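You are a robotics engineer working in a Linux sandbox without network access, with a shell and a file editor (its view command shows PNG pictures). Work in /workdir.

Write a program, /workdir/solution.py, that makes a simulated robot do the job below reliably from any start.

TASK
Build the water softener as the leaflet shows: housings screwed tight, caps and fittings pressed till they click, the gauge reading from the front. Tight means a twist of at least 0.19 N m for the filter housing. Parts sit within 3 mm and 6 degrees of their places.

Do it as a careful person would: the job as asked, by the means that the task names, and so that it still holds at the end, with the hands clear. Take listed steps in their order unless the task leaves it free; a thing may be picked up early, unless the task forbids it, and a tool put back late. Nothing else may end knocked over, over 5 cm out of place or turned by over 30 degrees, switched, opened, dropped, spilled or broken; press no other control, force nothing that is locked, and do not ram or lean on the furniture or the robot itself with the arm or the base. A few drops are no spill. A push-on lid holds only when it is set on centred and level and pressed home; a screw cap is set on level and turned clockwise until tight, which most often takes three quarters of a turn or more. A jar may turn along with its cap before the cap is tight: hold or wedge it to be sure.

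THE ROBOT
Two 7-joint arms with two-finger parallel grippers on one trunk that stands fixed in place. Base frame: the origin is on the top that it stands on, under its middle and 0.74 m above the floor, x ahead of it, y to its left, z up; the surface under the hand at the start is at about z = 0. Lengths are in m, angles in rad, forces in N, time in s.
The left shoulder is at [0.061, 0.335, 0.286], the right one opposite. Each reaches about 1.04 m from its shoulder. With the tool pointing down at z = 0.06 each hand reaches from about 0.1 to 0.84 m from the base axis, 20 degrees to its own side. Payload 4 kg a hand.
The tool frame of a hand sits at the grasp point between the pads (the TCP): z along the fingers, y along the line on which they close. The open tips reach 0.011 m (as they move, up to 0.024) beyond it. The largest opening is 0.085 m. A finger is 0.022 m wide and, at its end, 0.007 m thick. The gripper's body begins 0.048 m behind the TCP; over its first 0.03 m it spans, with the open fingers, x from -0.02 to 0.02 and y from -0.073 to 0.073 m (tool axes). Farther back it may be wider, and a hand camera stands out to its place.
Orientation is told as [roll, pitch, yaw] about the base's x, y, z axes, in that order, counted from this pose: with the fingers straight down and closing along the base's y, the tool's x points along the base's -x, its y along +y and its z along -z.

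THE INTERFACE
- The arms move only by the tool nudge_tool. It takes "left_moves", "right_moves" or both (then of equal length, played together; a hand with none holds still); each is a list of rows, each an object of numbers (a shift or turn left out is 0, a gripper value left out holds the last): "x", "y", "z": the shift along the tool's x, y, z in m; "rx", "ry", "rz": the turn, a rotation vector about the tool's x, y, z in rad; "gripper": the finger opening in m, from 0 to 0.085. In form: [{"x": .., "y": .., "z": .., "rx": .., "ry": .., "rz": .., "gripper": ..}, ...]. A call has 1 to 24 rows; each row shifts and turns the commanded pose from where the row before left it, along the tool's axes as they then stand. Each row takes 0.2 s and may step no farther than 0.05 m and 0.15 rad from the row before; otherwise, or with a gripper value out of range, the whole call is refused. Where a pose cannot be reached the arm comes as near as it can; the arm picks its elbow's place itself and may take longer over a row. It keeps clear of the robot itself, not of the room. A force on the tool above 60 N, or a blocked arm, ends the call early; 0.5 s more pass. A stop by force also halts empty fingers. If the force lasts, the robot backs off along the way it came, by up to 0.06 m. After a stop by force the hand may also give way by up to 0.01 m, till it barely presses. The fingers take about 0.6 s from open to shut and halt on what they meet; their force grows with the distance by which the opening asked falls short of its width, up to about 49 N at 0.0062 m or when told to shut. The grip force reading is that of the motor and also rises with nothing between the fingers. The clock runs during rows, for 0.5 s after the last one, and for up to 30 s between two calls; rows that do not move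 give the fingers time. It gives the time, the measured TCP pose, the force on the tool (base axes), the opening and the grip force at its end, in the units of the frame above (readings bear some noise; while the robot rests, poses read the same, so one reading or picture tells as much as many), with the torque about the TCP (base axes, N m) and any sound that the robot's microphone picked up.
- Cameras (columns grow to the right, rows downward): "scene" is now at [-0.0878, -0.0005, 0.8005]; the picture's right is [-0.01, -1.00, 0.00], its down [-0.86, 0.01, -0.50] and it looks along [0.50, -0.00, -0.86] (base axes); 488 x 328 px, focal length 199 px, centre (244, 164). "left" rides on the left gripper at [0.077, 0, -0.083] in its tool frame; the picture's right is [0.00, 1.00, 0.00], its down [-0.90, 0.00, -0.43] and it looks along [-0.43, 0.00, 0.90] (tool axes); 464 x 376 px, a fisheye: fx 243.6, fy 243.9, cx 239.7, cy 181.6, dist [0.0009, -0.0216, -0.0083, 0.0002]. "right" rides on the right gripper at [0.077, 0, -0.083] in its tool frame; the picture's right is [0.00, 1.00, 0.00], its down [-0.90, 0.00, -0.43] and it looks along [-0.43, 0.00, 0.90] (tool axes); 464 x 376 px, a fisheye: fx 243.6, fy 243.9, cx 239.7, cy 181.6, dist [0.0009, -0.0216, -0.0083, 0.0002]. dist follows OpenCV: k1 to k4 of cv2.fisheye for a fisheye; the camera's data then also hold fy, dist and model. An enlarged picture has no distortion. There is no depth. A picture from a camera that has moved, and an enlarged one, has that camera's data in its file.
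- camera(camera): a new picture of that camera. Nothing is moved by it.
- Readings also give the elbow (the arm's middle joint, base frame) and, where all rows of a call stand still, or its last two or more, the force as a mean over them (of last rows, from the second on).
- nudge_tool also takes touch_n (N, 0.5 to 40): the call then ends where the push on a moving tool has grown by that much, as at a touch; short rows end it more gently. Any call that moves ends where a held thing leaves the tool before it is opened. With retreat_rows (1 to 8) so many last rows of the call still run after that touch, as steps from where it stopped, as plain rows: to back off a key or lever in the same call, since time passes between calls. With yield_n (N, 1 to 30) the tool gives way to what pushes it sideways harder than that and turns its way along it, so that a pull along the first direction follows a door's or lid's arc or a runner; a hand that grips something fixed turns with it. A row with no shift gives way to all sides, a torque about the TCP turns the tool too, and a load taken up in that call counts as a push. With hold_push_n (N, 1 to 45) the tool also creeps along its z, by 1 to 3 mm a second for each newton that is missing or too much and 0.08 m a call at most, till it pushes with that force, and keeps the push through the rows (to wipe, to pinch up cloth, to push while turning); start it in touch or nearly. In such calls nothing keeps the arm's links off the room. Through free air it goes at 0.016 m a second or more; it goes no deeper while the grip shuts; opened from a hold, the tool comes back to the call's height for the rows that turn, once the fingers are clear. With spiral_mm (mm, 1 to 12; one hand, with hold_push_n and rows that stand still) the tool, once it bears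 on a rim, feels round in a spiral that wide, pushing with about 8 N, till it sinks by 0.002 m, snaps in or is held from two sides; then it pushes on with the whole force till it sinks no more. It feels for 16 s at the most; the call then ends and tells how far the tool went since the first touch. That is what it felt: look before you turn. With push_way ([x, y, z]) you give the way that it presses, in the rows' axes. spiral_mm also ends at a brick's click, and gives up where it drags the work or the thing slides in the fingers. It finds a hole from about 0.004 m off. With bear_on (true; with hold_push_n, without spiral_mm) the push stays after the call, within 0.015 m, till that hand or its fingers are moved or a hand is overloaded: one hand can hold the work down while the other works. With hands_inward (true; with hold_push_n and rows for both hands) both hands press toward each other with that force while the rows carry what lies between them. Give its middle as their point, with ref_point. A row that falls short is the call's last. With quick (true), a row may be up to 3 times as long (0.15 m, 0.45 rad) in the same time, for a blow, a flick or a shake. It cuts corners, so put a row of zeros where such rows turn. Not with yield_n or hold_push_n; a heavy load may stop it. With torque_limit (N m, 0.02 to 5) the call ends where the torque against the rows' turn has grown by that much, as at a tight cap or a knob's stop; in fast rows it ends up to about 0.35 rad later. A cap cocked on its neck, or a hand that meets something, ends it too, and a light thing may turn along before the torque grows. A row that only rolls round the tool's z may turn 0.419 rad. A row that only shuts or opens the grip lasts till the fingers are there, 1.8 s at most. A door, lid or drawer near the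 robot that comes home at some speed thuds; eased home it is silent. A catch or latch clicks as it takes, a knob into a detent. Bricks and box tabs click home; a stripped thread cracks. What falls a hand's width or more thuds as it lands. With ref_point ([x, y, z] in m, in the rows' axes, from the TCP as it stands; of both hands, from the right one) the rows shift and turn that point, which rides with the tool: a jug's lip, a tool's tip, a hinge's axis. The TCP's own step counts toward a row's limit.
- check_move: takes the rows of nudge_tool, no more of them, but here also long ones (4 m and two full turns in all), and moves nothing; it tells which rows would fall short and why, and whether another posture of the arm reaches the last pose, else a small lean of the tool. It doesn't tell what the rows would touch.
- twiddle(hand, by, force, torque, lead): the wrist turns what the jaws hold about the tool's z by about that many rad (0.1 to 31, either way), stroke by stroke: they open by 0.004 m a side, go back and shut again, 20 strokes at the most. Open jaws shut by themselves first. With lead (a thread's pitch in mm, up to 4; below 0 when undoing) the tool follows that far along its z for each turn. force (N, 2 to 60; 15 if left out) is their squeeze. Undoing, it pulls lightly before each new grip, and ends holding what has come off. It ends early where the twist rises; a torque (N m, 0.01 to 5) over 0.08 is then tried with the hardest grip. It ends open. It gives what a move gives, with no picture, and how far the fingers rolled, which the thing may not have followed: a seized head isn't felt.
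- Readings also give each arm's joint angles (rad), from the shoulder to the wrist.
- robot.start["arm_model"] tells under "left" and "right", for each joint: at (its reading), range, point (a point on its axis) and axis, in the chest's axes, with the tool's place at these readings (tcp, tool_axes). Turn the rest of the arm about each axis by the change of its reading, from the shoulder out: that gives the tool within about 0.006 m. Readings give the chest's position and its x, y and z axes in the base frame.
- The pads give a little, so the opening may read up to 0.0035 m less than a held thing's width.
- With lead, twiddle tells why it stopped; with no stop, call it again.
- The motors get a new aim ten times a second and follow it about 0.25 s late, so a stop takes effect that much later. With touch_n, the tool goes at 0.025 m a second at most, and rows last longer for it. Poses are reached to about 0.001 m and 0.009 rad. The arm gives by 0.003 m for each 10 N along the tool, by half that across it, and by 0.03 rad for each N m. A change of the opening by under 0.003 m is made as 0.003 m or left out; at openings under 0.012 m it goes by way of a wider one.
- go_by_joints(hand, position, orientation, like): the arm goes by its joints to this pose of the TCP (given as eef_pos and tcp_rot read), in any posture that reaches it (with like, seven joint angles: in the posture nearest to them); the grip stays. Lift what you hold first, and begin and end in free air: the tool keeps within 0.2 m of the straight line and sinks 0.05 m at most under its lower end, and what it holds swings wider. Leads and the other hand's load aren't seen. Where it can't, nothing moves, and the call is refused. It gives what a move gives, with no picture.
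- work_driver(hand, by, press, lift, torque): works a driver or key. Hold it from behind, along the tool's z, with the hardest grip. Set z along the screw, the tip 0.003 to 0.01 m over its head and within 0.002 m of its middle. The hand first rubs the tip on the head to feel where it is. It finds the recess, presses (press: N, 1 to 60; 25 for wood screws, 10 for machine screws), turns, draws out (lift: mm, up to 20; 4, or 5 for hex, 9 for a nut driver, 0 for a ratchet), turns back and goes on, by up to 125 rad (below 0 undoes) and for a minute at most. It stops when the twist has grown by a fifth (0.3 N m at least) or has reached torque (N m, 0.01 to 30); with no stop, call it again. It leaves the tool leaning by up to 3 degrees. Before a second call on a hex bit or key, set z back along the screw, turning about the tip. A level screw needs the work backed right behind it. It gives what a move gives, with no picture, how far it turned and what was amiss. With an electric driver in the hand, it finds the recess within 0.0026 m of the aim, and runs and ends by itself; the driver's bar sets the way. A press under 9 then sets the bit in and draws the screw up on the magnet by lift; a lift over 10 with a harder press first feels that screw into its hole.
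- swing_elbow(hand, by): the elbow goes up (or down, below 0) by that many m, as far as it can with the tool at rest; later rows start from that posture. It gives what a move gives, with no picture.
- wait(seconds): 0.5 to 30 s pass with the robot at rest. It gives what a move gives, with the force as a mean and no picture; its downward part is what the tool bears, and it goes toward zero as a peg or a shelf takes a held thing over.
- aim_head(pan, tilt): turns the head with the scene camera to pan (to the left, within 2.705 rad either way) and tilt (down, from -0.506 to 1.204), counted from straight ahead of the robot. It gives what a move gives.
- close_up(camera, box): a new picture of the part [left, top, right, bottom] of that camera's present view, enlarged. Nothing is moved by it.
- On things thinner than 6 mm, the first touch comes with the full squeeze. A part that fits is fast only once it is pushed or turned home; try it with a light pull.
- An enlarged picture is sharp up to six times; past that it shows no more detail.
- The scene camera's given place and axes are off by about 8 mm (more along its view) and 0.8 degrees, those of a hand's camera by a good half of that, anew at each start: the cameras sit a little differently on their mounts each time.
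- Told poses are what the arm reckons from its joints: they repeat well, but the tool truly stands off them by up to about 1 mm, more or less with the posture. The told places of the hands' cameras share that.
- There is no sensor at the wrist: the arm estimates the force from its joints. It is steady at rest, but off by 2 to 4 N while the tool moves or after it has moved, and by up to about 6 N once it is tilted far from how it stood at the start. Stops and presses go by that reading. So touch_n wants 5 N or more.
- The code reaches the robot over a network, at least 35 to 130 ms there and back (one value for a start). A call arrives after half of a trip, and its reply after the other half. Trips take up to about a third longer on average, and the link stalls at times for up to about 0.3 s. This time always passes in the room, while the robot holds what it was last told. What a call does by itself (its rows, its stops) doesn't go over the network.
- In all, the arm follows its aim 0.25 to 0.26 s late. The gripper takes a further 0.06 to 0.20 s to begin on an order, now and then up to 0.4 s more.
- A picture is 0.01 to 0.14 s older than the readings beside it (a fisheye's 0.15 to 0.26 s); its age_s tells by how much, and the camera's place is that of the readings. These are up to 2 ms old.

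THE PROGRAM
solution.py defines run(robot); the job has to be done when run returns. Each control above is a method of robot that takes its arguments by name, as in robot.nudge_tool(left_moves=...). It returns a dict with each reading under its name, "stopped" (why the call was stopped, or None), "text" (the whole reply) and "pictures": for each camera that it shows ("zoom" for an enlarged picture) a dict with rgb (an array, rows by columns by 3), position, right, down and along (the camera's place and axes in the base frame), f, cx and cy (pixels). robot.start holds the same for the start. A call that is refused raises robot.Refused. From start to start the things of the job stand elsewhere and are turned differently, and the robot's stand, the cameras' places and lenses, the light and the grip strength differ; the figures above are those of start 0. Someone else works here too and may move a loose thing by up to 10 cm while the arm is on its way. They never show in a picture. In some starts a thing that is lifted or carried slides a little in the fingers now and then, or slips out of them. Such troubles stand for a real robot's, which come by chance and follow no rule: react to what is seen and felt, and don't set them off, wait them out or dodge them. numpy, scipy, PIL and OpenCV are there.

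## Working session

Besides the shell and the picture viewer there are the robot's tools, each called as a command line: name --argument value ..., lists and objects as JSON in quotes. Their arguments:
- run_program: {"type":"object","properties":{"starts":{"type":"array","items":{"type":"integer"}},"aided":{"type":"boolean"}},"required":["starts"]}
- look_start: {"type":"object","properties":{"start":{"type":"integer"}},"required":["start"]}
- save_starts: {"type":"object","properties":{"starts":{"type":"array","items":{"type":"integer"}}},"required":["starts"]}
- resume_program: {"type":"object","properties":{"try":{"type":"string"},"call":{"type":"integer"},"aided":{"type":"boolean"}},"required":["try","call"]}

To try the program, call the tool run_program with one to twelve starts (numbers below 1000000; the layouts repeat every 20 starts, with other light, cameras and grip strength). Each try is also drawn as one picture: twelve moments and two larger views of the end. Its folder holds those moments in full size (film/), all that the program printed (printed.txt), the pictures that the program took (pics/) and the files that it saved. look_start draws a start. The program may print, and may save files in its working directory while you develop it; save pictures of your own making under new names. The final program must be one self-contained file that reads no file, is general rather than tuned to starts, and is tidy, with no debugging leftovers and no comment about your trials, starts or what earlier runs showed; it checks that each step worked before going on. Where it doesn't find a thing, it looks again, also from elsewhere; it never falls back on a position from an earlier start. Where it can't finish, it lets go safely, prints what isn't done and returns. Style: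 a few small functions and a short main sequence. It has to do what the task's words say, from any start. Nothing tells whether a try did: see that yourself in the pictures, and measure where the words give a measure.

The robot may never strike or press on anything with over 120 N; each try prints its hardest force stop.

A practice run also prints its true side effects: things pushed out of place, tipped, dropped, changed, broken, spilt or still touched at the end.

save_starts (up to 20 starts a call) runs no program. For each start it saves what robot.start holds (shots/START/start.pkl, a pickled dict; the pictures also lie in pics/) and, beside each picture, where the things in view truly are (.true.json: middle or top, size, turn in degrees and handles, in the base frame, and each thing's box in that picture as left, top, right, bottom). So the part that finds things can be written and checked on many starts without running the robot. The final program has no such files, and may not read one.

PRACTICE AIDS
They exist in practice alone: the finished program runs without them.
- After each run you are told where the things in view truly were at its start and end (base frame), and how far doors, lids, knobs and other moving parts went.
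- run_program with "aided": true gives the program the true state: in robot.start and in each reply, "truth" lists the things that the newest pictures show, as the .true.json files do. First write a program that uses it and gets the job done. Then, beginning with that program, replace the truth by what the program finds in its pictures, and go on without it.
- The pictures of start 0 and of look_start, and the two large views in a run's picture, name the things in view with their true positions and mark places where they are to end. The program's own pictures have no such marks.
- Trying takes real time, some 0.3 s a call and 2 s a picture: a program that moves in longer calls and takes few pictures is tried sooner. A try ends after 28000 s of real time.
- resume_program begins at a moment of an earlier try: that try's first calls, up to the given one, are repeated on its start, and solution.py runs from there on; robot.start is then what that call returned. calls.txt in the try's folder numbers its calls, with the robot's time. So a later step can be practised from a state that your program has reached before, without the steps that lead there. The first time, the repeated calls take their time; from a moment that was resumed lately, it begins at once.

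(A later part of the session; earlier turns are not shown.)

```bash
cd /workdir && cat src/b_arm.py src/c_plan.py
```

```text
# ---------------------------------------------------------------- arms

class Arm:
    """One arm: its kinematics, its last readings and its plain moves."""

    def __init__(self, robot, side):
        self.robot, self.side = robot, side
        model, chest = robot.start["arm_model"][side], np.array(robot.start["chest position"])
        self.at, self.limits = np.array(model["at"]), np.array(model["range"])
        self.pivots, self.axes = model["point"] + chest, [a / np.linalg.norm(a) for a in np.array(model["axis"])]
        self.tool = frame(model["tcp"] + chest, np.transpose(model["tool_axes"]))
        self.upright, pivots, axes = (x[0] for x in self.forward(np.zeros((1, 7))))
        self.shoulder = np.r_[pivots[0, :2], pivots[1, 2]]
        self.lengths = np.diff(np.r_[pivots[1::2, 2], self.upright[2, 3]])
        self.sense = np.round(axes[:, 1] + axes[:, 2])
        self.held = None                        # the thing in the hand and its pose in the tool frame
        self.clicked = False
        self.shunned = []                       # poses that did not work, with what they now cost
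        self.other = None
        self.keep(robot.start)
        self.aim = self.pose                    # the commanded pose
        self.lens, self.mount = View(robot.start["pictures"][side]), np.eye(4)
        self.camera = np.linalg.inv(self.pose) @ self.lens.pose

    def keep(self, reply):
        self.pose = frame(reply[f"{self.side}_eef_pos"], Rotation.from_euler("xyz", reply[f"{self.side}_tcp_rot"]).as_matrix() @ DOWN)
        self.joints, self.width = np.array(reply[f"{self.side}_joint angles"]), reply[f"{self.side}_gripper_width"]
        self.squeeze = reply[f"{self.side}_grip_force"]
        self.clicked |= "snap" in str(reply.get("heard"))
        if self.held and "left the tool" in str(reply.get("stopped")):
            self.aim = self.pose
            raise Trouble("it slipped out of the fingers")
        return reply

    def shun(self, pose, why, price=SHUN):
        self.shunned.append((pose, price))
        raise OutOfReach(why)

    def forward(self, joints):
        """Tool poses, joint pivots and joint axes of many postures."""
        link, pivots, axes = frame(np.zeros((len(joints), 3))), [], []
        for angle, pivot, axis in zip((joints - self.at).T, self.pivots, self.axes):
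            pivots.append(link[:, :3, :3] @ pivot + link[:, :3, 3])
            axes.append(link[:, :3, :3] @ axis)
            rotation = turn(axis, angle)
            link = link @ frame(pivot - rotation @ pivot, rotation)
        return link @ self.tool, np.stack(pivots, 1), np.stack(axes, 1)

    def solve(self, poses):
        """Elbow-up postures for many poses, and each one's least room to a joint's end (below 0: out of reach)."""
        upper, fore, hand = self.lengths
        x, y, z = (poses[:, :3, 3] - hand * poses[:, :3, 2] - self.shoulder).T
        elbow = np.arccos(np.clip((x * x + y * y + z * z - upper ** 2 - fore ** 2) / (2 * upper * fore), -1, 1))
        swing = np.arctan2(y, x)
        lift = np.arctan2(np.hypot(x, y), z) - np.arctan2(fore * np.sin(elbow), upper + fore * np.cos(elbow))
        m = (turn("z", swing) @ turn("y", lift + elbow)).transpose(0, 2, 1) @ poses[:, :3, :3] @ self.upright[:3, :3].T
        flip = np.where(m[:, 0, 2] < -abs(m[:, 1, 2]), -1, 1)
        wrist = (np.arctan2(flip * m[:, 1, 2], flip * m[:, 0, 2]), flip * np.arccos(np.clip(m[:, 2, 2], -1, 1)),
                 np.arctan2(flip * m[:, 2, 1], -flip * m[:, 2, 0]))
        joints = np.column_stack([swing, lift, 0 * x, elbow, *wrist]) * self.sense
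        room = np.minimum(joints - self.limits[:, 0], self.limits[:, 1] - joints) - (0, 0, 0, 0, 0.1, 0, 0.15)
        return joints, np.minimum(room.min(1), elbow - 0.3)

    def body(self, joints, width, load=None):
        """Spheres that cover the hand, its load and the arm's links in many postures: middles and radii."""
        poses, pivots, _ = self.forward(joints)
        spheres = hand_spheres(width) if load is None else np.vstack([hand_spheres(width), load])
        links = np.stack([pivots[:, 3] + t * (pivots[:, 5] - pivots[:, 3]) for t in (0, 0.25, 0.5, 0.75)]
                         + [(pivots[:, 3] * 2 + pivots[:, 1]) / 3], 1)
        return np.concatenate([carry(poses, spheres[:, :3]), links], 1), np.r_[spheres[:, 3], [0.052] * 5]

    def rows(self, goal, step, start=None):
        """The rows of a straight line from the commanded pose."""
        start = self.aim if start is None else start
        shift, twist = goal[:3, 3] - start[:3, 3], Rotation.from_matrix(start[:3, :3].T @ goal[:3, :3]).as_rotvec()
        count = int(max(np.linalg.norm(shift) / step, np.linalg.norm(twist) / 0.14)) + 1
        axes = start[:3, :3] @ turn(twist, np.arange(count) / count)
        return [dict(zip(("x", "y", "z", "rx", "ry", "rz"), np.r_[shift @ a, twist] / count)) for a in axes]

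    def nudge(self, rows, **options):
        return self.keep(self.robot.nudge_tool(**{f"{self.side}_moves": rows}, **options))

    def slide(self, goal, step=0.04, rest=0, **options):
        """Goes straight to a pose and rests there for some rows; tells whether nothing stopped it."""
        rows = self.rows(goal, step) + [{}] * rest
        for first in range(0, len(rows), 24):
            reply = self.nudge(rows[first:first + 24], **options)
            if reply["stopped"] or any("out of reach" in key for key in reply):
                self.aim = self.pose
                return False
        self.aim = goal
        return True

    def swing(self, goal, joints):
        """Goes to a pose by the joints; tells whether the robot found a way."""
        orientation = Rotation.from_matrix(goal[:3, :3] @ DOWN).as_euler("xyz")
        try:
            reply = self.keep(self.robot.go_by_joints(hand=self.side, position=goal[:3, 3].tolist(),
                                                      orientation=orientation.tolist(), like=joints.tolist()))
        except self.robot.Refused:
            return False
        self.aim = self.pose if reply["stopped"] else goal
        if reply["stopped"]:
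            self.shun(goal, "the arm was stopped on its way")
        return True

    def rise(self, by):
        self.slide(raised(self.aim, by), 0.02)

    def lower(self, goal):
        """Goes slowly to a pose; tells whether it touched something first."""
        return not self.slide(goal, 0.0025, rest=1, touch_n=8)

    def grip(self, width):
        self.nudge([{"gripper": float(np.clip(width, 0, 0.085))}])

    def holds(self, width):
        return -0.0036 < self.width - width < 0.0011 and self.squeeze > 6

    def push(self, force, shift=(0, 0, 0), **options):
        """Pushes straight down with this force, after a sideways shift; gives the force on the tool."""
        rows = self.rows(frame(shift) @ self.aim, 0.01) + [{}] * 6
        reply = self.nudge(rows, hold_push_n=force, push_way=(-self.pose[2, :3]).tolist(), **options)
        self.aim = self.pose
        return np.array(reply[f"{self.side}_ft_force"])

    def press(self, forces, rock=0):
        """Presses with these forces in turn till it clicks, and eases off. The arm bends sideways under a load, which
        would cock the part, so that is measured at each force and taken back for the next.
        As a last means it may press a little harder and rock the part by so much."""
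        tip = [(0, 0, fingertip(self.width))]
        start, shift, bend = carry(self.pose, tip)[0], np.zeros(3), np.zeros(3)
        for force in forces:
            if not self.clicked:
                felt, shift = self.push(force, -bend * force - shift), -bend * force
                bend = (carry(self.pose, tip)[0] - start - 0.0002 * felt - shift) * (1, 1, 0) / force
        for _ in range(5):
            if rock and not self.clicked and felt[2] < 50:
                felt = self.nudge([{"z": 0.0015}, {}, {}])[f"{self.side}_ft_force"]
        if rock and not self.clicked:
            self.nudge([{"x": way * np.cos(heading), "y": way * np.sin(heading)}
                        for heading in HEADINGS[:12:3] for way in rock * np.array([1, 0, -1, -1, 0, 1])])
        self.push(2, -shift)

    def look(self, point=None, span=0):
        """The view of the hand's camera at rest: all of it, or enlarged to this span round a point."""
        self.keep(self.robot.wait(seconds=0.5))
        self.aim, self.lens.pose = self.pose, self.pose @ self.mount @ self.camera
        correction = self.pose @ self.mount @ np.linalg.inv(self.pose)
        if point is None:
            return View(self.robot.camera(camera=self.side)["pictures"][self.side], correction)
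        half = np.clip(span / 2 * self.lens.picture["f"] / np.linalg.norm(point - self.lens.eye), 39, 150)
        middle = np.clip(self.lens.project(point), half, np.array(self.lens.logs.shape[1::-1]) - half)
        box = [int(side) for side in (*(middle - half), *(middle + half))]
        return View(self.robot.close_up(camera=self.side, box=box)["pictures"]["zoom"], correction)

    def load(self):
        """Spheres that cover the held thing, in the tool frame."""
        if self.held is None:
            return None
        thing, pose = self.held
        ring = thing.kind.radius * np.column_stack([np.cos(HEADINGS[::3]), np.sin(HEADINGS[::3]), np.zeros(8)])
        points = np.vstack([ring + (0, 0, z) for z in np.linspace(0, thing.kind.height, 3)] + [np.zeros(3)])
        return np.column_stack([carry(pose, points), np.zeros(len(points))])


# ---------------------------------------------------------------- the table and the plans made for it

@dataclass(eq=False)
class Thing:
    kind: Kind
    pose: np.ndarray
    seated: bool = False

    @property
    def pitch(self):
        """0 if it stands upright, a quarter turn if it lies, half a turn if it is upside down."""
        return LYING * np.round(np.arccos(np.clip(self.pose[2, 2], -1, 1)) / LYING)

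    @property
    def middle(self):
        return carry(self.pose, [(0, 0, self.kind.height / 2)])[0]

    @property
    def place(self):
        """The point under its middle on which it rests."""
        return self.middle - (0, 0, self.kind.radius if self.pitch == LYING else self.kind.height / 2)

    def pillars(self):
        """Upright cylinders that cover it, as rows of x, y, radius, top."""
        kind = self.kind
        if self.pitch == 0:
            return [(*self.pose[:2, 3], drum.radius, self.pose[2, 3] + drum.top) for drum in kind.body]
        axis = carry(self.pose, np.outer(np.linspace(0, kind.height, 5), (0, 0, 1)))
        return [(x, y, kind.radius, z + kind.radius * np.sin(self.pitch)) for x, y, z in axis]


def resting(kind, places, headings, pitch):
    """The poses of a part that rests on each of these places in each of these headings."""
    middles = np.reshape(places, (-1, 1, 3)) + (0, 0, kind.radius if pitch == LYING else kind.height / 2)
    return (frame(middles, turn("z", headings) @ turn("y", pitch)) @ frame((0, 0, -kind.height / 2))).reshape(-1, 4, 4)


class Table:
    """What is known to stand where."""

    def __init__(self):
        self.base, self.things = None, []
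        self.spots = []         # flat places on which parts stood at first, each with that part's radius
        self.glimpses = []      # places where the scene camera clearly showed a part

    def move_base(self, pose):
        for thing in self.things:
            if thing.seated:
                thing.pose = pose @ np.linalg.inv(self.base) @ thing.pose
        self.base = pose

    def missing(self):
        return Counter(kind for kind, _ in STEPS) - Counter(thing.kind for thing in self.things)

    def places(self):
        return np.array([self.base[:3, 3], *(spot for spot, _ in self.spots), *self.glimpses, *(thing.place for thing in self.things)])

    def on_spot(self, thing):
        return any(np.linalg.norm(thing.place - spot) < 0.02 for spot, _ in self.spots)

    def marks(self):
        """What shows best where the base is: its sockets and pins, or the parts that sit on them."""
        marks, seated = [], [thing.kind for thing in self.things if thing.seated]
        for kind, (x, y, radius) in FITTINGS.items():
            colour, drum = kind.looks[-1] if kind in seated else (BRASS, Drum(0, FITTING_TOP - BASE_TOP, radius))
            marks.append((colour, drum._replace(bottom=drum.bottom + BASE_TOP, top=drum.top + BASE_TOP, x=x, y=y)))
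        return marks

    def off_base(self, points):
        return (abs((points[..., :2] - self.base[:2, 3]) @ self.base[:2, :2]) - BASE_HALF).max(-1)

    def pillars(self, without):
        studs = [(*post, *size) for post in POSTS for size in ((0.0245, 0.046), (0.006, 0.086))]
        studs = np.array(studs + [(*fitting, FITTING_TOP) for fitting in FITTINGS.values()])
        studs[:, :2] = studs[:, :2] @ self.base[:2, :2].T + self.base[:2, 3]
        return np.array([*studs, *(pillar for thing in self.things if thing is not without for pillar in thing.pillars())])

    def room(self, points):
        """How far points stay inside the space taken to be free. It stands on the area that the robot and the parts span
        and widens upward. It ends at the wall, along which the trays stand, and at the leaflet, which leans there between them."""
        places, flat, height = self.places()[:, :2], points[..., :2], points[..., 2]
        sides = ConvexHull(np.vstack([places, carry(self.base, BASE_CORNERS)[:, :2], ROBOT_OUTLINE])).equations
        outside = (flat @ sides[:, :2].T + sides[:, 2]).max(-1) - 0.04 - 0.06 * bool(self.spots)
        layout = np.array([spot[:2] for spot, _ in self.spots] or places)
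        along, back = np.linalg.svd(layout - layout.mean(0))[2]
        back *= np.sign(back @ layout.mean(0))
        behind = flat @ back - (np.vstack([layout, ROBOT_OUTLINE]) @ back).max()
        leaflet = np.maximum(0.03 + 0.55 * height - behind, 0.06 - abs((flat @ along)[..., None] - layout @ along).min(-1))
        return np.min([0.55 * height - outside, WALL_GAP - behind, leaflet, HEADROOM - height], 0)

    def distance(self, points, without=None):
        """How far points are from the nearest known thing."""
        pillars = np.vstack([self.pillars(without), ROBOT_PILLARS])
        flat, height = points.reshape(-1, 3)[:, :2], points[..., 2]
        beside = (cdist(flat, pillars[:, :2]) - pillars[:, 2]).reshape(*height.shape, len(pillars))
        clear = np.maximum(beside, height[..., None] - pillars[:, 3]).min(-1)
        return np.minimum(clear, np.maximum(self.off_base(points), height - BASE_TOP))

    def clearance(self, points, radii, without=None):
        """How far each sphere stays from everything."""
        return np.min([self.distance(points, without), points[..., 2], self.room(points)], 0) - radii

    def admits(self, thing, without=None, share=0.6):
        """Whether so much of a thing's girth stays outside the other things."""
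        kind = thing.kind
        core = min(kind.radius, kind.height / 2)
        return self.distance(carry(thing.pose, np.linspace((0, 0, core), (0, 0, kind.height - core), 5)), without).min() > share * core


@dataclass
class Plan:
    cost: float
    arm: Arm
    width: float            # of the part between the fingers
    grasp: np.ndarray       # the tool's pose in the part's frame
    goal: np.ndarray        # the part's pose at the end
    final: bool = False     # the goal is its seat

    def __lt__(self, other):
        return self.cost < other.cost


def opening(width):
    return min(width + 0.014, 0.085)


def pinches(point, width, headings, short, centred=False):
    """Tool poses in these headings and in several leans whose fingertips reach down to a point, or a little short of it."""
    poses = []
    for lean in np.arange(8) * 0.15:
        out = short + (0.011 * np.cos(lean) if centred else np.clip(0.0015 / max(np.tan(lean), 1e-6), 0.003, 0.011))
        axes = turn("y", lean) @ DOWN
        pose = frame((out, 0, 0) - axes @ (-0.011, 0, fingertip(width)), axes) @ spin([0, np.pi][:1 + (lean > 0)])
        poses.append((frame(point, turn("z", headings))[:, None] @ pose).reshape(-1, 4, 4))
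    return np.concatenate(poses)


def grasps(thing, short):
    """The ways to hold a thing, by its sides or by its ends: each as its width and its tool poses."""
    kind, across = thing.kind, 2 * thing.kind.radius
    if thing.pitch != LYING:
        return [(across, pinches(thing.place + (0, 0, kind.low), across, HEADINGS, short))]
    along = np.arctan2(thing.pose[1, 2], thing.pose[0, 2]) + HEADINGS[::12]
    flank = carry(thing.pose, [(0, 0, max(0.9 * kind.low, 0.0105))])[0] - (0, 0, min(kind.radius - 0.002, 0.011))
    ends = thing.middle + (0, 0, 0.001)         # above the rim of a tray
    ways = [(across, pinches(flank, across, along, short, True)), (kind.height, pinches(ends, kind.height, along + np.pi / 2, short))]
    return [way for way in ways if way[0] < 0.075]


def rate(arm, table, poses, width, rise, without=None, graze=0):
    """The cost of coming down to each pose from a height above it, and the posture up there. At a price it may graze things."""
    low, low_room = arm.solve(poses)
    high, high_room = arm.solve(raised(poses, rise))
    room, lean = np.minimum(low_room, high_room), np.arccos(np.clip(-poses[:, 2, 2], -1, 1))
    cost = 8 * np.maximum(0.25 - room, 0) + 3 * np.maximum(abs(high - low).max(1) - 0.5, 0) + lean + 1.5 * lean ** 2 + 0.5 * (lean > 0.1)
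    cost[(room < 0.03) | (np.linalg.norm(poses[:, :2, 3] - arm.other.shoulder[:2], axis=1) < 0.13)] = np.inf
    for pose, price in arm.shunned:
        cost += price * ((abs(poses[:, :3, 1] @ pose[:3, 1]) > 0.9) & (np.linalg.norm(poses[:, :2, 3] - pose[:2, 3], axis=1) < 0.03))
    for some in np.array_split(np.flatnonzero(np.isfinite(cost)), 1 + len(poses) // 300):
        if len(some):
            points, radii = arm.body(low[some], width)
            clear = table.clearance(points, radii, without)
            cost[some] += np.where(clear.min(1) > 0.001 - graze, 15 * (clear.min(1) < 0.001), np.inf)
            cost[some] += (np.maximum(1 - clear[:, radii > 0] / 0.025, 0) ** 2).sum(1)
    return cost, high


def plan_move(arms, table, thing, goals, rise):
    """The cheapest arm and grasp that take a thing from where it is to one of the goal poses."""
    best = None
    ways = [(short, *way) for short in (0, 0.007) for way in grasps(thing, short)]
    for (short, width, picks), (rank, arm) in product(ways, enumerate(arms)):
        cost, pick_joints = rate(arm, table, picks, opening(width), HOVER, thing, 0.004)
        detour = np.linalg.norm(thing.middle - arm.shoulder) - np.linalg.norm(thing.middle - arms[1 - rank].shoulder)
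        cost += 0.6 * abs(pick_joints - arm.joints).max(1) + 2.5 * rank + 25 * max(detour - 0.05, 0) + 800 * short
        chosen = [i for i in np.argsort(cost)[:max(2000 // len(goals), 12)] if cost[i] < (best.cost if best else np.inf)]
        if not chosen:
            continue
        holds = np.linalg.inv(thing.pose) @ picks[chosen]
        ends = goals @ spin(-np.arctan2(holds[:, 1, 2], holds[:, 0, 2]) * (abs(goals[0, 2, 2]) < 0.5))[:, None]     # if lying, hand uppermost
        place_cost, place_joints = rate(arm, table, (ends @ holds[:, None]).reshape(-1, 4, 4), opening(width), rise, thing)
        way = abs(place_joints.reshape(len(chosen), -1, 7) - pick_joints[chosen, None]).max(2)
        total = cost[chosen, None] + place_cost.reshape(way.shape) + 0.8 * way
        i, j = np.unravel_index(total.argmin(), total.shape)
        if total[i, j] < (best.cost if best else np.inf):
            best = Plan(total[i, j], arm, width, holds[i], ends[i, j])
    return best


def lifted(arm, pose, level):
    """A pose raised to a level, or as far toward it as the arm reaches, and its posture."""
    poses = frame(np.outer(np.linspace(0, max(level - pose[2, 3], 0), 16), (0, 0, 1))) @ pose
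    joints, room = arm.solve(poses)
    last = np.cumprod(room[1:] > 0).sum()
    return poses[last], joints[last]


def routes(arm, goal):
    """Ever higher ways to a pose, each as its stops and their postures: directly, or by way of a place between."""
    lowest = min(arm.aim[2, 3], goal[2, 3])
    for level in np.arange(lowest, max(lowest, 0.44) + 0.02, 0.02):
        (start, first), (end, last) = lifted(arm, arm.aim, level), lifted(arm, goal, level)
        first = first if start[2, 3] > arm.aim[2, 3] else arm.joints
        yield [start, end], np.array([first, last])
        place, axes = (start[:2, 3] + end[:2, 3]) / 2, arm.forward((first + last)[None] / 2)[0][0, :3, :3]
        for aside in (0, (0.12, 0), 0.4 * (arm.shoulder[:2] - place)):
            middle = frame((*(place + aside), level), axes)
            between, room = arm.solve(middle[None])
            if room > 0:
                yield [start, middle, end], np.vstack([first, between, last])


def best_route(arm, table, goal):
    """The lowest way to a pose that keeps well clear of everything, or else the clearest: its risk, stops and postures."""
    best, margin = (np.inf, None, None), 0.014 if arm.held else 0.025
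    others, sizes = arm.other.body(arm.other.joints[None], arm.other.width)
    for stops, joints in routes(arm, goal):
        points, radii = arm.body(np.concatenate(np.linspace(joints[:-1], joints[1:], 24, axis=1)), arm.width, arm.load())
        from_other = (cdist(points.reshape(-1, 3), others[0]) - sizes).min(1).reshape(points.shape[:2]) - 0.015
        clear = (np.min([table.distance(points, arm.held and arm.held[0]), points[..., 2], from_other], 0) - radii).min(1)
        room = (table.room(points) - radii).min(1)
        risk = 2 * max(margin - clear.min(), 0) + max(0.01 - room.min(), 0) + np.maximum(-room, 0).mean()
        if clear.min() > min(0.004, *clear[[0, -1]]) - 0.002 and room.min() > min(0, *room[[0, -1]]) - 0.025 and risk < best[0] - 0.002:
            best = risk, stops, joints
        if best[0] < 0.002:
            break
    return best


def hops(arm, first, last, goal):
    """Poses and postures from one posture to another, so close that the tool keeps near the straight line between them."""
    postures = np.linspace(first, last, 5)
    poses = arm.forward(postures)[0]
    if (abs(poses - np.linspace(poses[0], poses[-1], 5))[:, :3, 3] < (0.08, 0.08, 0.03)).all():
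        return [(goal, last)]
    return hops(arm, first, postures[2], poses[2]) + hops(arm, postures[2], last, goal)


def travel(arm, table, goal, tries=3):
    """Takes the hand to a pose. If the robot refuses the way, it is tried again from higher up."""
    _, stops, joints = best_route(arm, table, goal)
    if stops is None or not tries:
        arm.shun(goal, "there is no free way for the hand")
    if stops[0][2, 3] > arm.aim[2, 3] + 0.002:
        arm.slide(stops[0])
    if not all(arm.swing(*hop) for leg in zip(joints, joints[1:], stops[1:]) for hop in hops(arm, *leg)):
        arm.rise(0.05)
        travel(arm, table, goal, tries - 1)
    elif stops[-1][2, 3] > goal[2, 3] + 0.002:
        arm.slide(goal)


def make_room(idle, table, poses):
    """Moves the idle arm aside if it stands in the way of the other one's poses."""
    busy = idle.other
    stops = np.vstack([busy.joints, busy.solve(np.array(poses))[0]])
    swept, sizes = busy.body(np.concatenate(np.linspace(stops[:-1], stops[1:], 6, axis=1)), 0.06)
    swept, sizes = swept[:, sizes > 0.02, :2].reshape(-1, 2), np.tile(sizes[sizes > 0.02], len(swept))

    def distance(joints):
        """As seen from above, so that the arms never cross."""
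        points, radii = idle.body(joints, idle.width)
        return np.array([(cdist(p[radii > 0.01, :2], swept) - sizes - radii[radii > 0.01, None]).min() for p in points])

    if distance(idle.joints[None])[0] > 0.06:
        return
    outward = turn("z", np.sign(idle.shoulder[1]) * np.arange(-0.9, 2.2, 0.2))
    places = carry(frame(idle.shoulder * (1, 1, 0), outward), [(0.22, 0, 0.3), (0.3, 0, 0.3), (0.4, 0, 0.3), (0.5, 0, 0.3), (0.12, 0, 0.44)])
    parks = frame(places[table.room(places) > 0.05][:, None], turn("z", HEADINGS[::4]) @ DOWN).reshape(-1, 4, 4)
    cost, joints = rate(idle, table, parks, idle.width, 0)
    free = np.isfinite(cost)
    cost[free] += 0.5 * abs(joints[free] - idle.joints).max(1) - 40 * np.minimum(distance(joints[free]), 0.18)
    nearby = np.where(abs(idle.joints[0] - joints[:, 0]) < 1.5, cost, np.inf)
    best = np.inf, None
    for i in [*np.argsort(cost)[:4], *np.argsort(nearby)[:8]]:
        if cost[i] < best[0]:
            best = min(best, (cost[i] + 100 * best_route(idle, table, parks[i])[0], i), key=lambda park: park[0])
    if best[1] is not None:
        travel(idle, table, parks[best[1]])


def go(arms, arm, table, *poses):
    """Takes an arm to the first of some poses, with the other one out of the way of them all."""
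    arms.sort(key=lambda other: other is not arm)
    make_room(arm.other, table, poses)
    travel(arm, table, poses[0])


def withdraw(arm, table):
    """Draws the hand from wherever it starts up and in, to the space over the work area."""
    pose = raised(arm.aim, max(0.3 - arm.aim[2, 3], 0))
    inward = (table.base[:3, 3] + arm.shoulder) / 2 - pose[:3, 3]
    poses = frame(pose[:3, 3] + np.outer(np.arange(8) / 10, inward * (1, 1, 0)), pose[:3, :3])
    clear = table.clearance(*arm.body(arm.solve(poses)[0], arm.width)).min(1)
    arm.slide(poses[np.minimum(clear, 0.04).argmax()])
```

```bash
cd /workdir && cat src/d_see.py src/e_find.py
```

```text
# ---------------------------------------------------------------- seeing

class View:
    """A picture and the camera that took it."""

    def __init__(self, picture, correction=np.eye(4)):
        self.picture, self.shades = picture, {}
        self.pose = correction @ frame(picture["position"], np.column_stack([picture[axis] for axis in ("right", "down", "along")]))
        self.logs = np.log(cv2.GaussianBlur(picture["rgb"].astype(np.float32), (0, 0), 0.7) + 10)

    @property
    def eye(self):
        return self.pose[:3, 3]

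    def project(self, points):
        camera, local = self.picture, (points - self.eye) @ self.pose[:3, :3]
        flat = local[..., :2] / np.maximum(local[..., 2:], 1e-3)
        if camera.get("model") == "fisheye":
            off = np.linalg.norm(flat, axis=-1, keepdims=True) + 1e-9
            angle = np.arctan(off)
            flat = flat / off * angle * np.polyval([*camera["dist"][::-1], 1], angle ** 2)
        return flat * (camera["f"], camera.get("fy", camera["f"])) + (camera["cx"] - 0.5, camera["cy"] - 0.5)

    def shade(self, colour):
        """How much each pixel is of a colour: about 1 on it and 0 on grey. Without a colour: all three channels."""
        if colour is None:
            return self.logs / 0.3
        if colour not in self.shades:
            hue = (self.logs[..., 0] - self.logs[..., 1]) + 1j * (self.logs[..., 1] - self.logs[..., 2])
            if isinstance(colour, complex):
                shade = np.maximum((hue / colour).real - 1.2 * abs((hue / colour).imag), 0)
            else:
                shade = (self.logs.mean(2) - 4.5) / colour - 2 * abs(hue)
            self.shades[colour] = shade.astype(np.float32)[..., None]
        return self.shades[colour]

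    def sample(self, colour, pixels):
        """The shade at these pixels; not a number outside the picture."""
        shade, at = self.shade(colour), np.moveaxis(pixels[..., ::-1], -1, 0)
        return np.stack([map_coordinates(shade[..., i], at, order=1, cval=np.nan) for i in range(shade.shape[2])], -1)

    def drop(self, colour, pixels, way):
        """How clearly a colour ends at these pixels, going this way."""
        shades = self.sample(colour, pixels + np.multiply.outer((-1.2, -0.5, 0.5, 1.2), way))
        drop = shades[0] + shades[1] - shades[2] - shades[3]
        return np.tanh(0.7 * np.linalg.norm(drop, axis=-1) if colour is None else drop[..., 0])

    def contrast(self, colour, lines, band):
        """For each piece of some closed lines: how clearly the colour ends there, and its length in the picture."""
        pixels = self.project(lines)
        step = np.roll(pixels, -1, 1) - np.roll(pixels, 1, 1)
        length = np.linalg.norm(step, axis=-1) + 1e-9
        normal = step[..., ::-1] * (1, -1) / length[..., None]
        normal *= np.sign(np.sum(normal * (pixels - pixels.mean(1, keepdims=True)) * length[..., None], (1, 2)))[:, None, None]
        normal *= np.maximum(band * self.picture["f"] / np.linalg.norm(lines[:, :1] - self.eye, axis=-1), 1.5)[..., None]
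        clear = self.drop(colour, pixels, normal)
        if colour is None and band < 0.002:     # in clutter the picture changes as much along the line as across it
            clear -= self.drop(colour, pixels, 0.5 * normal[..., ::-1] * (1, -1))
        return np.nan_to_num(clear), length


def outline(drum, eyes):
    """The closed line round what is seen of a drum from each of these points."""
    x, y, z = (eyes - (drum.x, drum.y, 0)).T[..., None]
    facing, half = np.arctan2(y, x), np.arccos(np.minimum(drum.radius / np.hypot(x, y), 1))
    arc, flank = np.linspace(-1, 1, 21), np.linspace(1, 0, 8)[1:-1]
    upper = np.where((z > drum.top) & (not drum.wall), facing + np.pi + arc * (np.pi - half), facing - arc * half)
    lower = np.where((z < drum.bottom) & (not drum.wall), facing + np.pi - arc * (np.pi - half), facing + arc * half)
    angles = np.hstack([upper, facing - half + 0 * flank, lower, facing + half + 0 * flank])
    up = np.r_[1 + 0 * arc, flank, 0 * arc, flank[::-1]]
    radius, height = drum.radius - drum.wall * up, drum.bottom + (drum.top - drum.bottom) * up
    return np.stack([drum.x + radius * np.cos(angles), drum.y + radius * np.sin(angles), height + 0 * angles], -1)


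def showing(drum, eyes):
    """How much a drum's outline counts from each of these points."""
    if not drum.face:
        return drum.weight * np.repeat((drum.joined < 1, 1, drum.joined > -1, 1), (21, 6, 21, 6))
    slope = (eyes[:, 2:] - drum.top) / np.linalg.norm(eyes, axis=1, keepdims=True)
    return drum.weight * np.clip(3 * drum.face * slope + (1 if drum.top > drum.bottom else -0.3), 0, 1)


def polygon(corners, pieces):
    return np.linspace(corners, np.roll(corners, -1, 0), pieces, endpoint=False, axis=1).reshape(-1, 3)


BOSS = Drum(BASE_TOP, 0.046, 0.0245)
BASE_EDGE = [(WHITE, polygon(BASE_CORNERS, 12))]
BASE_BOSSES = [(GREY, BOSS._replace(x=x, y=y)) for x, y in POSTS]
BARE_MARKS = Table().marks()
TICK = polygon([(0.0085, -0.0005, 0), (0.0118, -0.0005, 0), (0.0118, 0.0005, 0), (0.0085, 0.0005, 0)], 2)
DIAL = ([(NEEDLE, polygon([(-0.0008, -0.0016, 0.022), (0.0009, -0.0027, 0.022), (-0.0082, -0.007, 0.022)], 5))] * 3
        + [(GREY, carry(frame((0, -0.0015, 0.022), turn("z", angle)), TICK)) for angle in np.radians(np.arange(-30, 211, 30))])


def match(views, looks, poses, band):
    """How well the pictures show something of these looks at each pose, from about 0 to 1."""
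    total = 0
    for view in views:
        eyes, pieces = np.einsum("nij,ni->nj", poses[:, :3, :3], view.eye - poses[:, :3, 3]), []
        for colour, shape in looks:
            lines, weight = (outline(shape, eyes), showing(shape, eyes)) if isinstance(shape, Drum) else (shape, 1)
            clear, length = view.contrast(colour, carry(poses, lines), band)
            pieces.append((clear, length * weight))
        clear, length = np.concatenate(pieces, 2)
        total = total + np.sum(clear * length, 1) / (length.sum(1) + 8)
    return total / len(views)


def climb(views, looks, pose, moves, steps, pivot=(0, 0, 0)):
    """Betters a pose by ever smaller moves, each a shift and a turn about the pivot; gives it with its match."""
    moves = np.array(list(product((0, -1, 1), repeat=len(moves)))) @ np.array(moves, float)
    for step in steps:
        for _ in range(8):
            centre, rotations = carry(pose, [pivot])[0], Rotation.from_rotvec(step * moves[:, 3:]).as_matrix()
            trials = frame(centre + step * moves[:, :3] - rotations @ centre, rotations) @ pose
            scores = match(views, looks, trials, max(1.5 * step, 0.0006))
            pose = trials[scores.argmax()]
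            if scores.argmax() == 0:
                break
    return pose, scores.max()


def clearest(fits):
    """Of some poses with their matches, the one that matches best."""
    return max(fits, key=lambda fit: fit[1], default=(None, 0))


def peaks(scores, points, count, apart):
    """The indices of the best scores whose points lie apart."""
    scores, found = scores.copy(), []
    while len(found) < count and len(scores) and scores.max() > 0:
        found.append(scores.argmax())
        scores[np.linalg.norm(points - points[found[-1]], axis=1) < apart] = 0
    return found


def places_in(view, spacing, height):
    """A grid of the table's places that a view shows at this height."""
    grid = np.mgrid[-0.15:1:spacing, -0.85:0.85:spacing, 0:1].reshape(3, -1).T
    return grid[np.isfinite(view.sample(WHITE, view.project(grid + (0, 0, height))))[:, 0]]


def fit_base(views, marks, pose, steps):
    return climb(views, marks + BASE_BOSSES + BASE_EDGE, pose, [EAST, NORTH, (0, 0, 0, 0, 0, 9)], steps)


def find_base(view):
    """The likeliest pose of the base in a wide picture, and its match."""
    places = places_in(view, 0.007, BASE_TOP)
    bosses = places[peaks(match([view], [(GREY, BOSS)], frame(places), 0.006), places, 120, 0.015)]
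    poses = (frame(bosses[:, None], turn("z", np.arange(72) * np.pi / 36)) @ frame((0, -POSTS[1][1], 0))).reshape(-1, 4, 4)
    scores = match([view], BASE_EDGE, poses, 0.008) + match([view], BASE_BOSSES, poses, 0.006)
    return clearest(fit_base([view], BARE_MARKS, pose, (0.004, 0.002)) for pose in poses[peaks(scores, poses[:, :3, 3], 4, 0.04)])


def sight_marks(view, base, marks, least):
    """Those of the base's marks that a view shows this clearly, each as its place on the base and in the room."""
    for colour, drum in marks:
        pose, clear = climb([view], [(colour, drum)], base, [EAST, NORTH], 0.002 / 2 ** np.arange(5))
        mark = np.array([(drum.x, drum.y, drum.top)])
        if clear > least:
            yield colour, mark, carry(pose, mark)


def refine_base(views, marks, base, rough):
    """The base's pose by its marks, which are sought round a rough pose, and how many of them agree with it."""
    sights = [(mark, place, view.eye[2] ** 2 / np.sum((place - view.eye) ** 2))
              for view in views for _, mark, place in sight_marks(view, rough, marks, 0.55)]

    def moved(x):
        return base @ frame((*x[:2], 0), turn("z", x[2]))

    def misses(x):
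        return np.ravel([weight * (carry(moved(x), mark) - place)[0, :2] / 0.0005 for mark, place, weight in sights])

    x = least_squares(lambda x: np.r_[misses(x), x / (0.002, 0.002, 0.02)], np.zeros(3), loss="soft_l1", x_scale=0.001).x
    return moved(x), np.sum(np.hypot(*misses(x).reshape(-1, 2).T) < 2)


def calibrate(shots, base):
    """The camera's true place on the tool and the base's pose, from wide pictures of the base with their tool poses."""
    sights = []
    for picture, tool in shots:
        view = View(picture)
        rough, _ = fit_base([view], BARE_MARKS, base, (0.008, 0.004, 0.002, 0.001))
        sights += [(view, view.pose, tool, mark, view.project(place), 1 if colour == BRASS else 0.5)
                   for colour, mark, place in sight_marks(view, rough, BASE_BOSSES + BARE_MARKS, 0.45)]

    def unpack(x):
        return frame(x[:3], Rotation.from_rotvec(x[3:6]).as_matrix()), base @ frame((*x[6:8], 0), turn("z", x[8]))

    def misses(x):
        mount, pose = unpack(x)
        for view, told, tool, mark, pixel, weight in sights:
            view.pose = tool @ mount @ np.linalg.inv(tool) @ told
            yield weight * (view.project(carry(pose, mark)) - pixel)[0]
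        yield x[:6] / np.repeat((0.02, 0.04), 3)

    result = least_squares(lambda x: np.concatenate(list(misses(x))), np.zeros(9), loss="soft_l1", f_scale=0.3, x_scale=0.001)
    return *unpack(result.x), len(sights), np.percentile(abs(result.fun), 75)


def around(place, reach, spacing):
    """A grid of level places round one."""
    side = np.arange(-(reach // spacing), reach // spacing + 1) * spacing
    return place + np.array([(x, y, 0) for x in side for y in side])


def flipped(pose, height):
    """A pose turned end for end about the point at this height on its axis."""
    return pose @ frame((0, 0, 2 * height), turn("x", np.pi))


def shows_dial(view, pose):
    """Whether a view is sharp and steep enough to show the marks on the dial."""
    ray = view.eye - pose[:3, 3] - (0, 0, GAUGE.height)
    return ray[2] / 0.45 > np.linalg.norm(ray) < 0.0005 * view.picture["f"]


def read_dial(views, pose):
    """The gauge's pose by the marks on its dial, and their match."""
    poses = frame(around(np.zeros(3), 0.0051, 0.001))[:, None] @ pose @ spin(np.arange(72) * np.pi / 36)
    poses, moves = poses.reshape(-1, 4, 4), [EAST, NORTH, (0, 0, 0, *(90 * pose[:3, 2]))]
    likeliest = peaks(match(views, DIAL, poses, 0.001) + 1, poses[:, :3, 0], 4, 0.3)
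    return clearest(climb(views, DIAL, poses[i], moves, (0.0004, 0.0002, 0.0001)) for i in likeliest)


def settle(views, kind, pose, steps):
    """Betters the pose of a thing that rests on the table, at the height that it has."""
    pitch = Thing(kind, pose).pitch
    turning = [(0, 0, 0, 0, 0, 2 / kind.height)] * int(pitch == LYING)
    fit = climb(views, kind.looks, pose, [EAST, NORTH] + turning, steps, (0, 0, kind.mark))
    readable = [view for view in views if kind is GAUGE and pitch == 0 and shows_dial(view, pose)]
    return read_dial(readable, fit[0]) if readable else fit


def locate(views, thing, reach, keep=0.03):
    """The likeliest pose of a thing near its supposed one, standing, lying or upside down, and its match.
    It keeps the way that it is supposed to rest unless another matches better by so much."""
    kind, spacing = thing.kind, min(thing.kind.radius / 3, 0.004)
    place = np.r_[carry(thing.pose, [(0, 0, kind.mark)])[0, :2], thing.place[2]]
    starts = [frame(around(np.zeros(3), reach, spacing)) @ thing.pose]
    starts += [resting(kind, around(place, reach, spacing), [0], pitch) for pitch in (0, np.pi)[:1 + (kind is GAUGE)] if pitch != thing.pitch]
    starts += [resting(kind, around(place, reach + kind.radius, 1.5 * spacing), headings, LYING) @ frame((0, 0, kind.height / 2 - kind.mark))
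               for headings in HEADINGS[::2].reshape(2, 6).T]
    starts = [poses[match(views, kind.looks, poses, 1.3 * spacing).argmax()] for poses in starts]
    starts += [flipped(pose, kind.mark) for pose in starts if Thing(kind, pose).pitch == LYING and not kind.hole]
    fits = [settle(views, kind, pose, (0.002, 0.001, 0.0005)) for pose in starts]
    return fits[np.argmax([score + keep * (i == 0) for i, (_, score) in enumerate(fits)])]


def right_way_round(views, kind, pose):
    """The pose of a thing with like ends, flipped if its hole says so on the ends that face the cameras."""
    hole, poses, votes = Drum(0, 0, kind.hole, face=-1), [pose, flipped(pose, kind.height / 2)], [0, 0]
    for view, i in product(views, (0, 1)):
        if kind.hole and showing(hole, carry(np.linalg.inv(poses[i]), [view.eye])) > 0.4:
            votes[i] += climb([view], [(None, hole)], poses[i], [EAST, NORTH], (0.0005, 0.00025))[1] - 0.38
    return poses[np.argmax(votes)]


def examine(views, thing, reach, trust=1, keep=0.03, doubt=0.01):
    """The exact pose of a thing in enlarged pictures, or None. A thing that is expected there is taken on more trust.
    Several pictures also tell on what it stands, if they show it beyond doubt."""
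    kind, (pose, _) = thing.kind, locate(views, thing, reach, keep)
    found = Thing(kind, pose)
    ray, height = np.mean([view.eye for view in views], 0) - found.middle, found.place[2]
    floors = [height] + [floor for floor in FLOORS if len(views) > 1 and 0.001 < abs(floor - height) < 0.01]
    fits = [settle(views, kind, frame(ray / ray[2] * (floor - height)) @ pose, 0.001 / 2 ** np.arange(4)) for floor in floors]
    pose, _ = fits[np.argmax([score + doubt * (i == 0) for i, (_, score) in enumerate(fits)])]
    clear = settle(views[-1:], kind, pose, (0.0005,))[1]
    return right_way_round(views, kind, pose) if clear * (trust if found.pitch == thing.pitch else 1) > kind.sure else None


def detect(view, kind, table, look):
    """The things of a kind that a wide picture may show by one of its looks, and the table doesn't list, with their matches."""
    (colour, drum), spacing = look, min(kind.radius / 2, 0.005)
    places = places_in(view, spacing, drum.top)
    places = places[(cdist(places, table.places()).min(1) < 0.55) & (np.linalg.norm(places - view.eye, axis=1) < 1.6 * view.eye[2])]
    places[:, 2] = np.where(table.off_base(places) < 0, BASE_TOP, FLOORS[1])
    if colour is not None:
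        toward = (view.eye - places) * (1, 1, 0)
        fronts = places + (0, 0, (drum.top + drum.bottom) / 2) + 0.7 * drum.radius * toward / np.linalg.norm(toward, axis=1)[:, None]
        shown = cv2.dilate(view.shade(colour), np.ones((9, 9)) if drum.wall else None)
        places = places[map_coordinates(shown, view.project(fronts).T[::-1], order=0) > 0.4]
    places = places[table.distance(places + (0, 0, 0.004)) > 0.002]
    scores = np.concatenate([match([view], [look], frame(some), 1.2 * spacing) for some in np.array_split(places, 8)])
    fits = [locate([view], Thing(kind, frame(places[i])), spacing) for i in peaks(scores - 0.15, places, 8, 1.7 * kind.radius)]
    return [(Thing(kind, pose), clear) for pose, clear in fits]


# ---------------------------------------------------------------- finding things

def span(kind):
    """The width of an enlarged picture of a thing."""
    return 0.04 + np.hypot(kind.height, 2 * kind.radius)


def scene_tiles(robot):
    """The middle of the scene camera's view in six enlarged pictures."""
    boxes = [[left, top, left + 122, top + 122] for left in (76, 183, 290) for top in (55, 160)]
    return [robot.close_up(camera="scene", box=box)["pictures"]["zoom"] for box in boxes]


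def spot_base(robot, arms):
    """The base's rough pose by the scene camera, which looks again with the hands raised and the head turned."""
    pose, clear = find_base(View(robot.start["pictures"]["scene"]))
    for pan in (0, 0.5, -0.5):
        if clear > 0.62:
            break
        for arm in arms:
            arm.slide(frame((-0.04, 0.1 * arm.shoulder[1], 0.03)) @ arm.aim)
        robot.aim_head(pan=pan, tilt=1.0)
        pose, clear = clearest([(pose, clear), find_base(View(robot.camera(camera="scene")["pictures"]["scene"]))])
    if clear < 0.45:
        raise Trouble("the base is not to be seen")
    return pose


def tour(arms, arm, table, height):
    """Wide views of the base from two places in two headings, with the tool's poses."""
    poses = frame(raised(table.base, height)[:3, 3], turn("z", HEADINGS) @ DOWN)[:, None] @ frame([(0, -0.055, 0), (0, 0.055, 0)])
    cost, joints = rate(arm, table, poses.reshape(-1, 4, 4), arm.width, 0)
    cost = np.minimum(cost, 100).reshape(-1, 2).sum(1)
    way = abs(joints[::2] - arm.joints).max(1)[:, None] + abs(joints[::2, None] - joints[::2]).max(2)
    total = cost[:, None] + cost + way + 8 * np.maximum(np.cos(HEADINGS[:, None] - HEADINGS), -0.8)
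    first, second = np.unravel_index(total.argmin(), total.shape)
    poses = [*poses[first], *poses[second]]
    for i in range(4):
        go(arms, arm, table, *poses[i:])
        yield arm.look(), arm.pose


def calibrate_arm(arms, arm, table):
    """Finds how the hand's camera sits on the tool; gives the base's pose as this arm sees it."""
    for _ in range(3):
        shots = list(tour(arms, arm, table, 0.18))
        rough, clear = clearest(find_base(view) for view, _ in shots[::-3])
        if clear > 0.4:
            mount, base, sights, miss = calibrate([(view.picture, tool) for view, tool in shots], rough)
            table.base = base
            if sights >= 16 and miss < 0.6:
                arm.mount = mount
                return base
    raise Trouble("the hand's camera does not show the base clearly")


def outlook(arms, table, point, slant=0, unlike=None, side=(0, 0, 0)):
    """Brings a hand's camera to where it sees a point: with at least this slant, not from the given place, and
    as far as it can from the given side."""
    options = []
    for rank, arm in enumerate(arms):
        shifts = frame([(x, y, -0.26) for x in (0, 0.1) for y in (-0.2, -0.1, 0, 0.1, 0.2)])
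        poses = np.vstack([arm.aim[None], *(frame(point * (1, 1, 0), turn("z", HEADINGS[::2]) @ DOWN)[:, None] @ shifts)])
        cost, joints = rate(arm, table, poses, arm.width, 0)
        cost += 1 + rank + abs(joints - arm.joints).max(1) + 40 * np.maximum(0.13 - poses[:, 0, 3], 0)
        cost[0] = 0
        eyes = carry(poses, [CAMERA])[:, 0]
        x, y, z = np.einsum("nij,ni->jn", poses[:, :3, :3], point - eyes)
        cost[(x < -0.6 * z) | (x > 0.15 * z) | (abs(y) > 0.62 * z) | (z > 0.45)] = np.inf
        hidden = table.distance(np.linspace(point, eyes, 30)[3:]).min(0) < 0.012
        cost += 8 * hidden + 8 * (np.hypot(x, y) < slant * z) - 15 * ((eyes - point) @ side) / z
        if unlike is not None:
            cost[np.linalg.norm(eyes - unlike, axis=1) < 0.1] = np.inf
        options.append((cost.min(), cost.argmin(), arm, poses[cost.argmin()]))
    cost, index, arm, pose = min(options, key=lambda option: option[0])
    if np.isinf(cost):
        raise OutOfReach("no camera gets near enough")
    if index:
        go(arms, arm, table, pose)
    return arm


def confirm(arms, table, hint, seen_from):
    """Looks closely, from another place, at what seemed to be a thing; tells whether it is one.
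    At first only the nipples are taken to lie. Whatever has toppled since is also looked at from both its ends."""
    kind = hint.kind
    mark, width = carry(hint.pose, [(0, 0, kind.mark)])[0], span(kind) + 0.03 + 1.5 * abs(kind.height / 2 - kind.mark)
    hint.pose = examine([outlook(arms, table, mark, 0.3 * (kind is HOUSING), seen_from).look(mark, width)], hint, 0.02)
    if hint.pose is None or not table.admits(hint):
        return False
    if hint.pitch == 0 or not table.spots:
        return hint.pitch == 0 or kind in (INLET, OUTLET)
    axis = hint.pose[:3, 2 if hint.pitch == LYING else 0]
    views = [outlook(arms, table, hint.middle, 0.4, side=side).look(hint.middle, span(kind)) for side in (-axis, axis)]
    hint.pose = examine(views, hint, 0.008, 1.15, keep=0)
    return hint.pose is not None and table.admits(hint)


def follow_hints(arms, table, views, kinds, near, blanks):
    """Tries what some wide views show of the missing things, the likeliest first, but no blank more than twice."""
    for kind in [kind for kind in kinds if kind in table.missing()]:
        looks = [kind.looks[0], kind.looks[-1]][:1 + (kind is GAUGE and bool(table.spots))]       # its dial may be hidden
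        hints = [(clear - 0.6 * max(cdist([hint.place], table.places()).min() - 0.1, 0), hint, view.eye)
                 for view, look in product(views, looks) for hint, clear in detect(view, kind, table, look)]
        hints.sort(key=lambda entry: 0.5 * np.linalg.norm(entry[1].place - near) * bool(table.spots) - entry[0])
        for worth, hint, eye in hints[:8]:
            place = hint.place
            tried = sum(other is kind and np.linalg.norm(blank - place) < 0.03 for other, blank in blanks)
            if worth > 0.7 * kind.sure and tried < 2 and kind in table.missing() and table.admits(hint):
                blanks.append((kind, place))
                with suppress(OutOfReach):
                    if confirm(arms, table, hint, eye):
                        table.things.append(hint)


def overviews(arms, table, near):
    """Wide views from ever more places, beginning near one."""
    eye, grid = None, np.mgrid[0:0.9:0.17, -0.68:0.7:0.17, 0:1].reshape(3, -1).T
    grid = grid[cdist(grid, table.places()).min(1) < 0.2]
    for count, point in enumerate([near, near, *grid[np.argsort(np.linalg.norm(grid - near, axis=1))]]):
        if count == 2:
            scene = View(arms[0].robot.camera(camera="scene")["pictures"]["scene"])
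            shift = table.base[:3, 3] - fit_base([scene], table.marks(), table.base, (0.016, 0.008, 0.004, 0.002))[0][:3, 3]
            yield [View(tile, frame(shift)) for tile in scene_tiles(arms[0].robot)]
        with suppress(OutOfReach):
            view = outlook(arms, table, point + (0, 0, 0.02), 0.3, eye).look()
            eye = view.eye
            yield [view]


def search(arms, table, kinds, near):
    """Looks for the missing things of these kinds until all are found or no view is left."""
    places, blanks = overviews(arms, table, near), []
    while set(kinds) & set(table.missing()) and (views := next(places, None)):
        follow_hints(arms, table, views, kinds, near, blanks)


def survey(robot, arms, table):
    """Finds the base, calibrates the hands' cameras on it and finds the parts."""
    table.base = rough = spot_base(robot, arms)
    tiles = scene_tiles(robot)
    table.glimpses = [hint.place for tile, kind in product(tiles, (RING, HOUSING))
                      for hint, clear in detect(View(tile), kind, table, kind.looks[0]) if clear > 0.65 and hint.pitch == 0]
    for arm in arms:
        withdraw(arm, table)
    arms.sort(key=lambda arm: np.linalg.norm(arm.aim[:2, 3] - rough[:2, 3]))
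    first, second = (calibrate_arm(arms, arm, table) for arm in tuple(arms))
    if gap(first, second)[0] < 0.004:
        table.base = frame((first[:3, 3] + second[:3, 3]) / 2, Rotation.from_matrix([first[:3, :3], second[:3, :3]]).mean().as_matrix())
    kinds = RING, INLET, HOUSING, CAP, RESIN, OUTLET, CARBON, SEDIMENT, GAUGE, KNOB     # the plainest to see come first
    follow_hints(arms, table, [View(tile, frame(table.base[:3, 3] - rough[:3, 3])) for tile in tiles], kinds, rough[:3, 3], [])
    table.glimpses = []
    search(arms, table, kinds, table.places()[-1])
    table.spots = [(thing.place, thing.kind.radius) for thing in table.things if thing.pitch == 0]


def check_base(arms, arm, table):
    """Corrects the base's pose from where the hand is; if that shows too little, the hand goes round to find it."""
    views, marks, steps = [arm.look()], table.marks(), (0.004, 0.002, 0.001)
    roughs = fit_base(views, marks, table.base, steps)[0], table.base
    pose, agreeing = clearest(refine_base(views, marks, table.base, rough) for rough in roughs)
    if agreeing < 1 + (abs(carry(pose, BASE_CORNERS) - carry(table.base, BASE_CORNERS)).max() > 0.0016):
        views = [view for view, _ in tour(arms, arm, table, 0.28)]
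        poses = (frame(around(np.zeros(3), 0.12, 0.008))[:, None] @ table.base @ spin(np.arange(-6, 7) * 0.08)).reshape(-1, 4, 4)
        starts = poses[peaks(match(views[::2], BASE_EDGE, poses, 0.008), poses[:, :3, 3], 5, 0.02)]
        roughs = [fit_base(views, marks, start, steps)[0] for start in starts] + [table.base]
        pose, agreeing = clearest(refine_base(views, marks, rough, rough) for rough in roughs)
        if agreeing < 3:
            raise Trouble("the base is not to be seen")
    table.move_base(pose)
```

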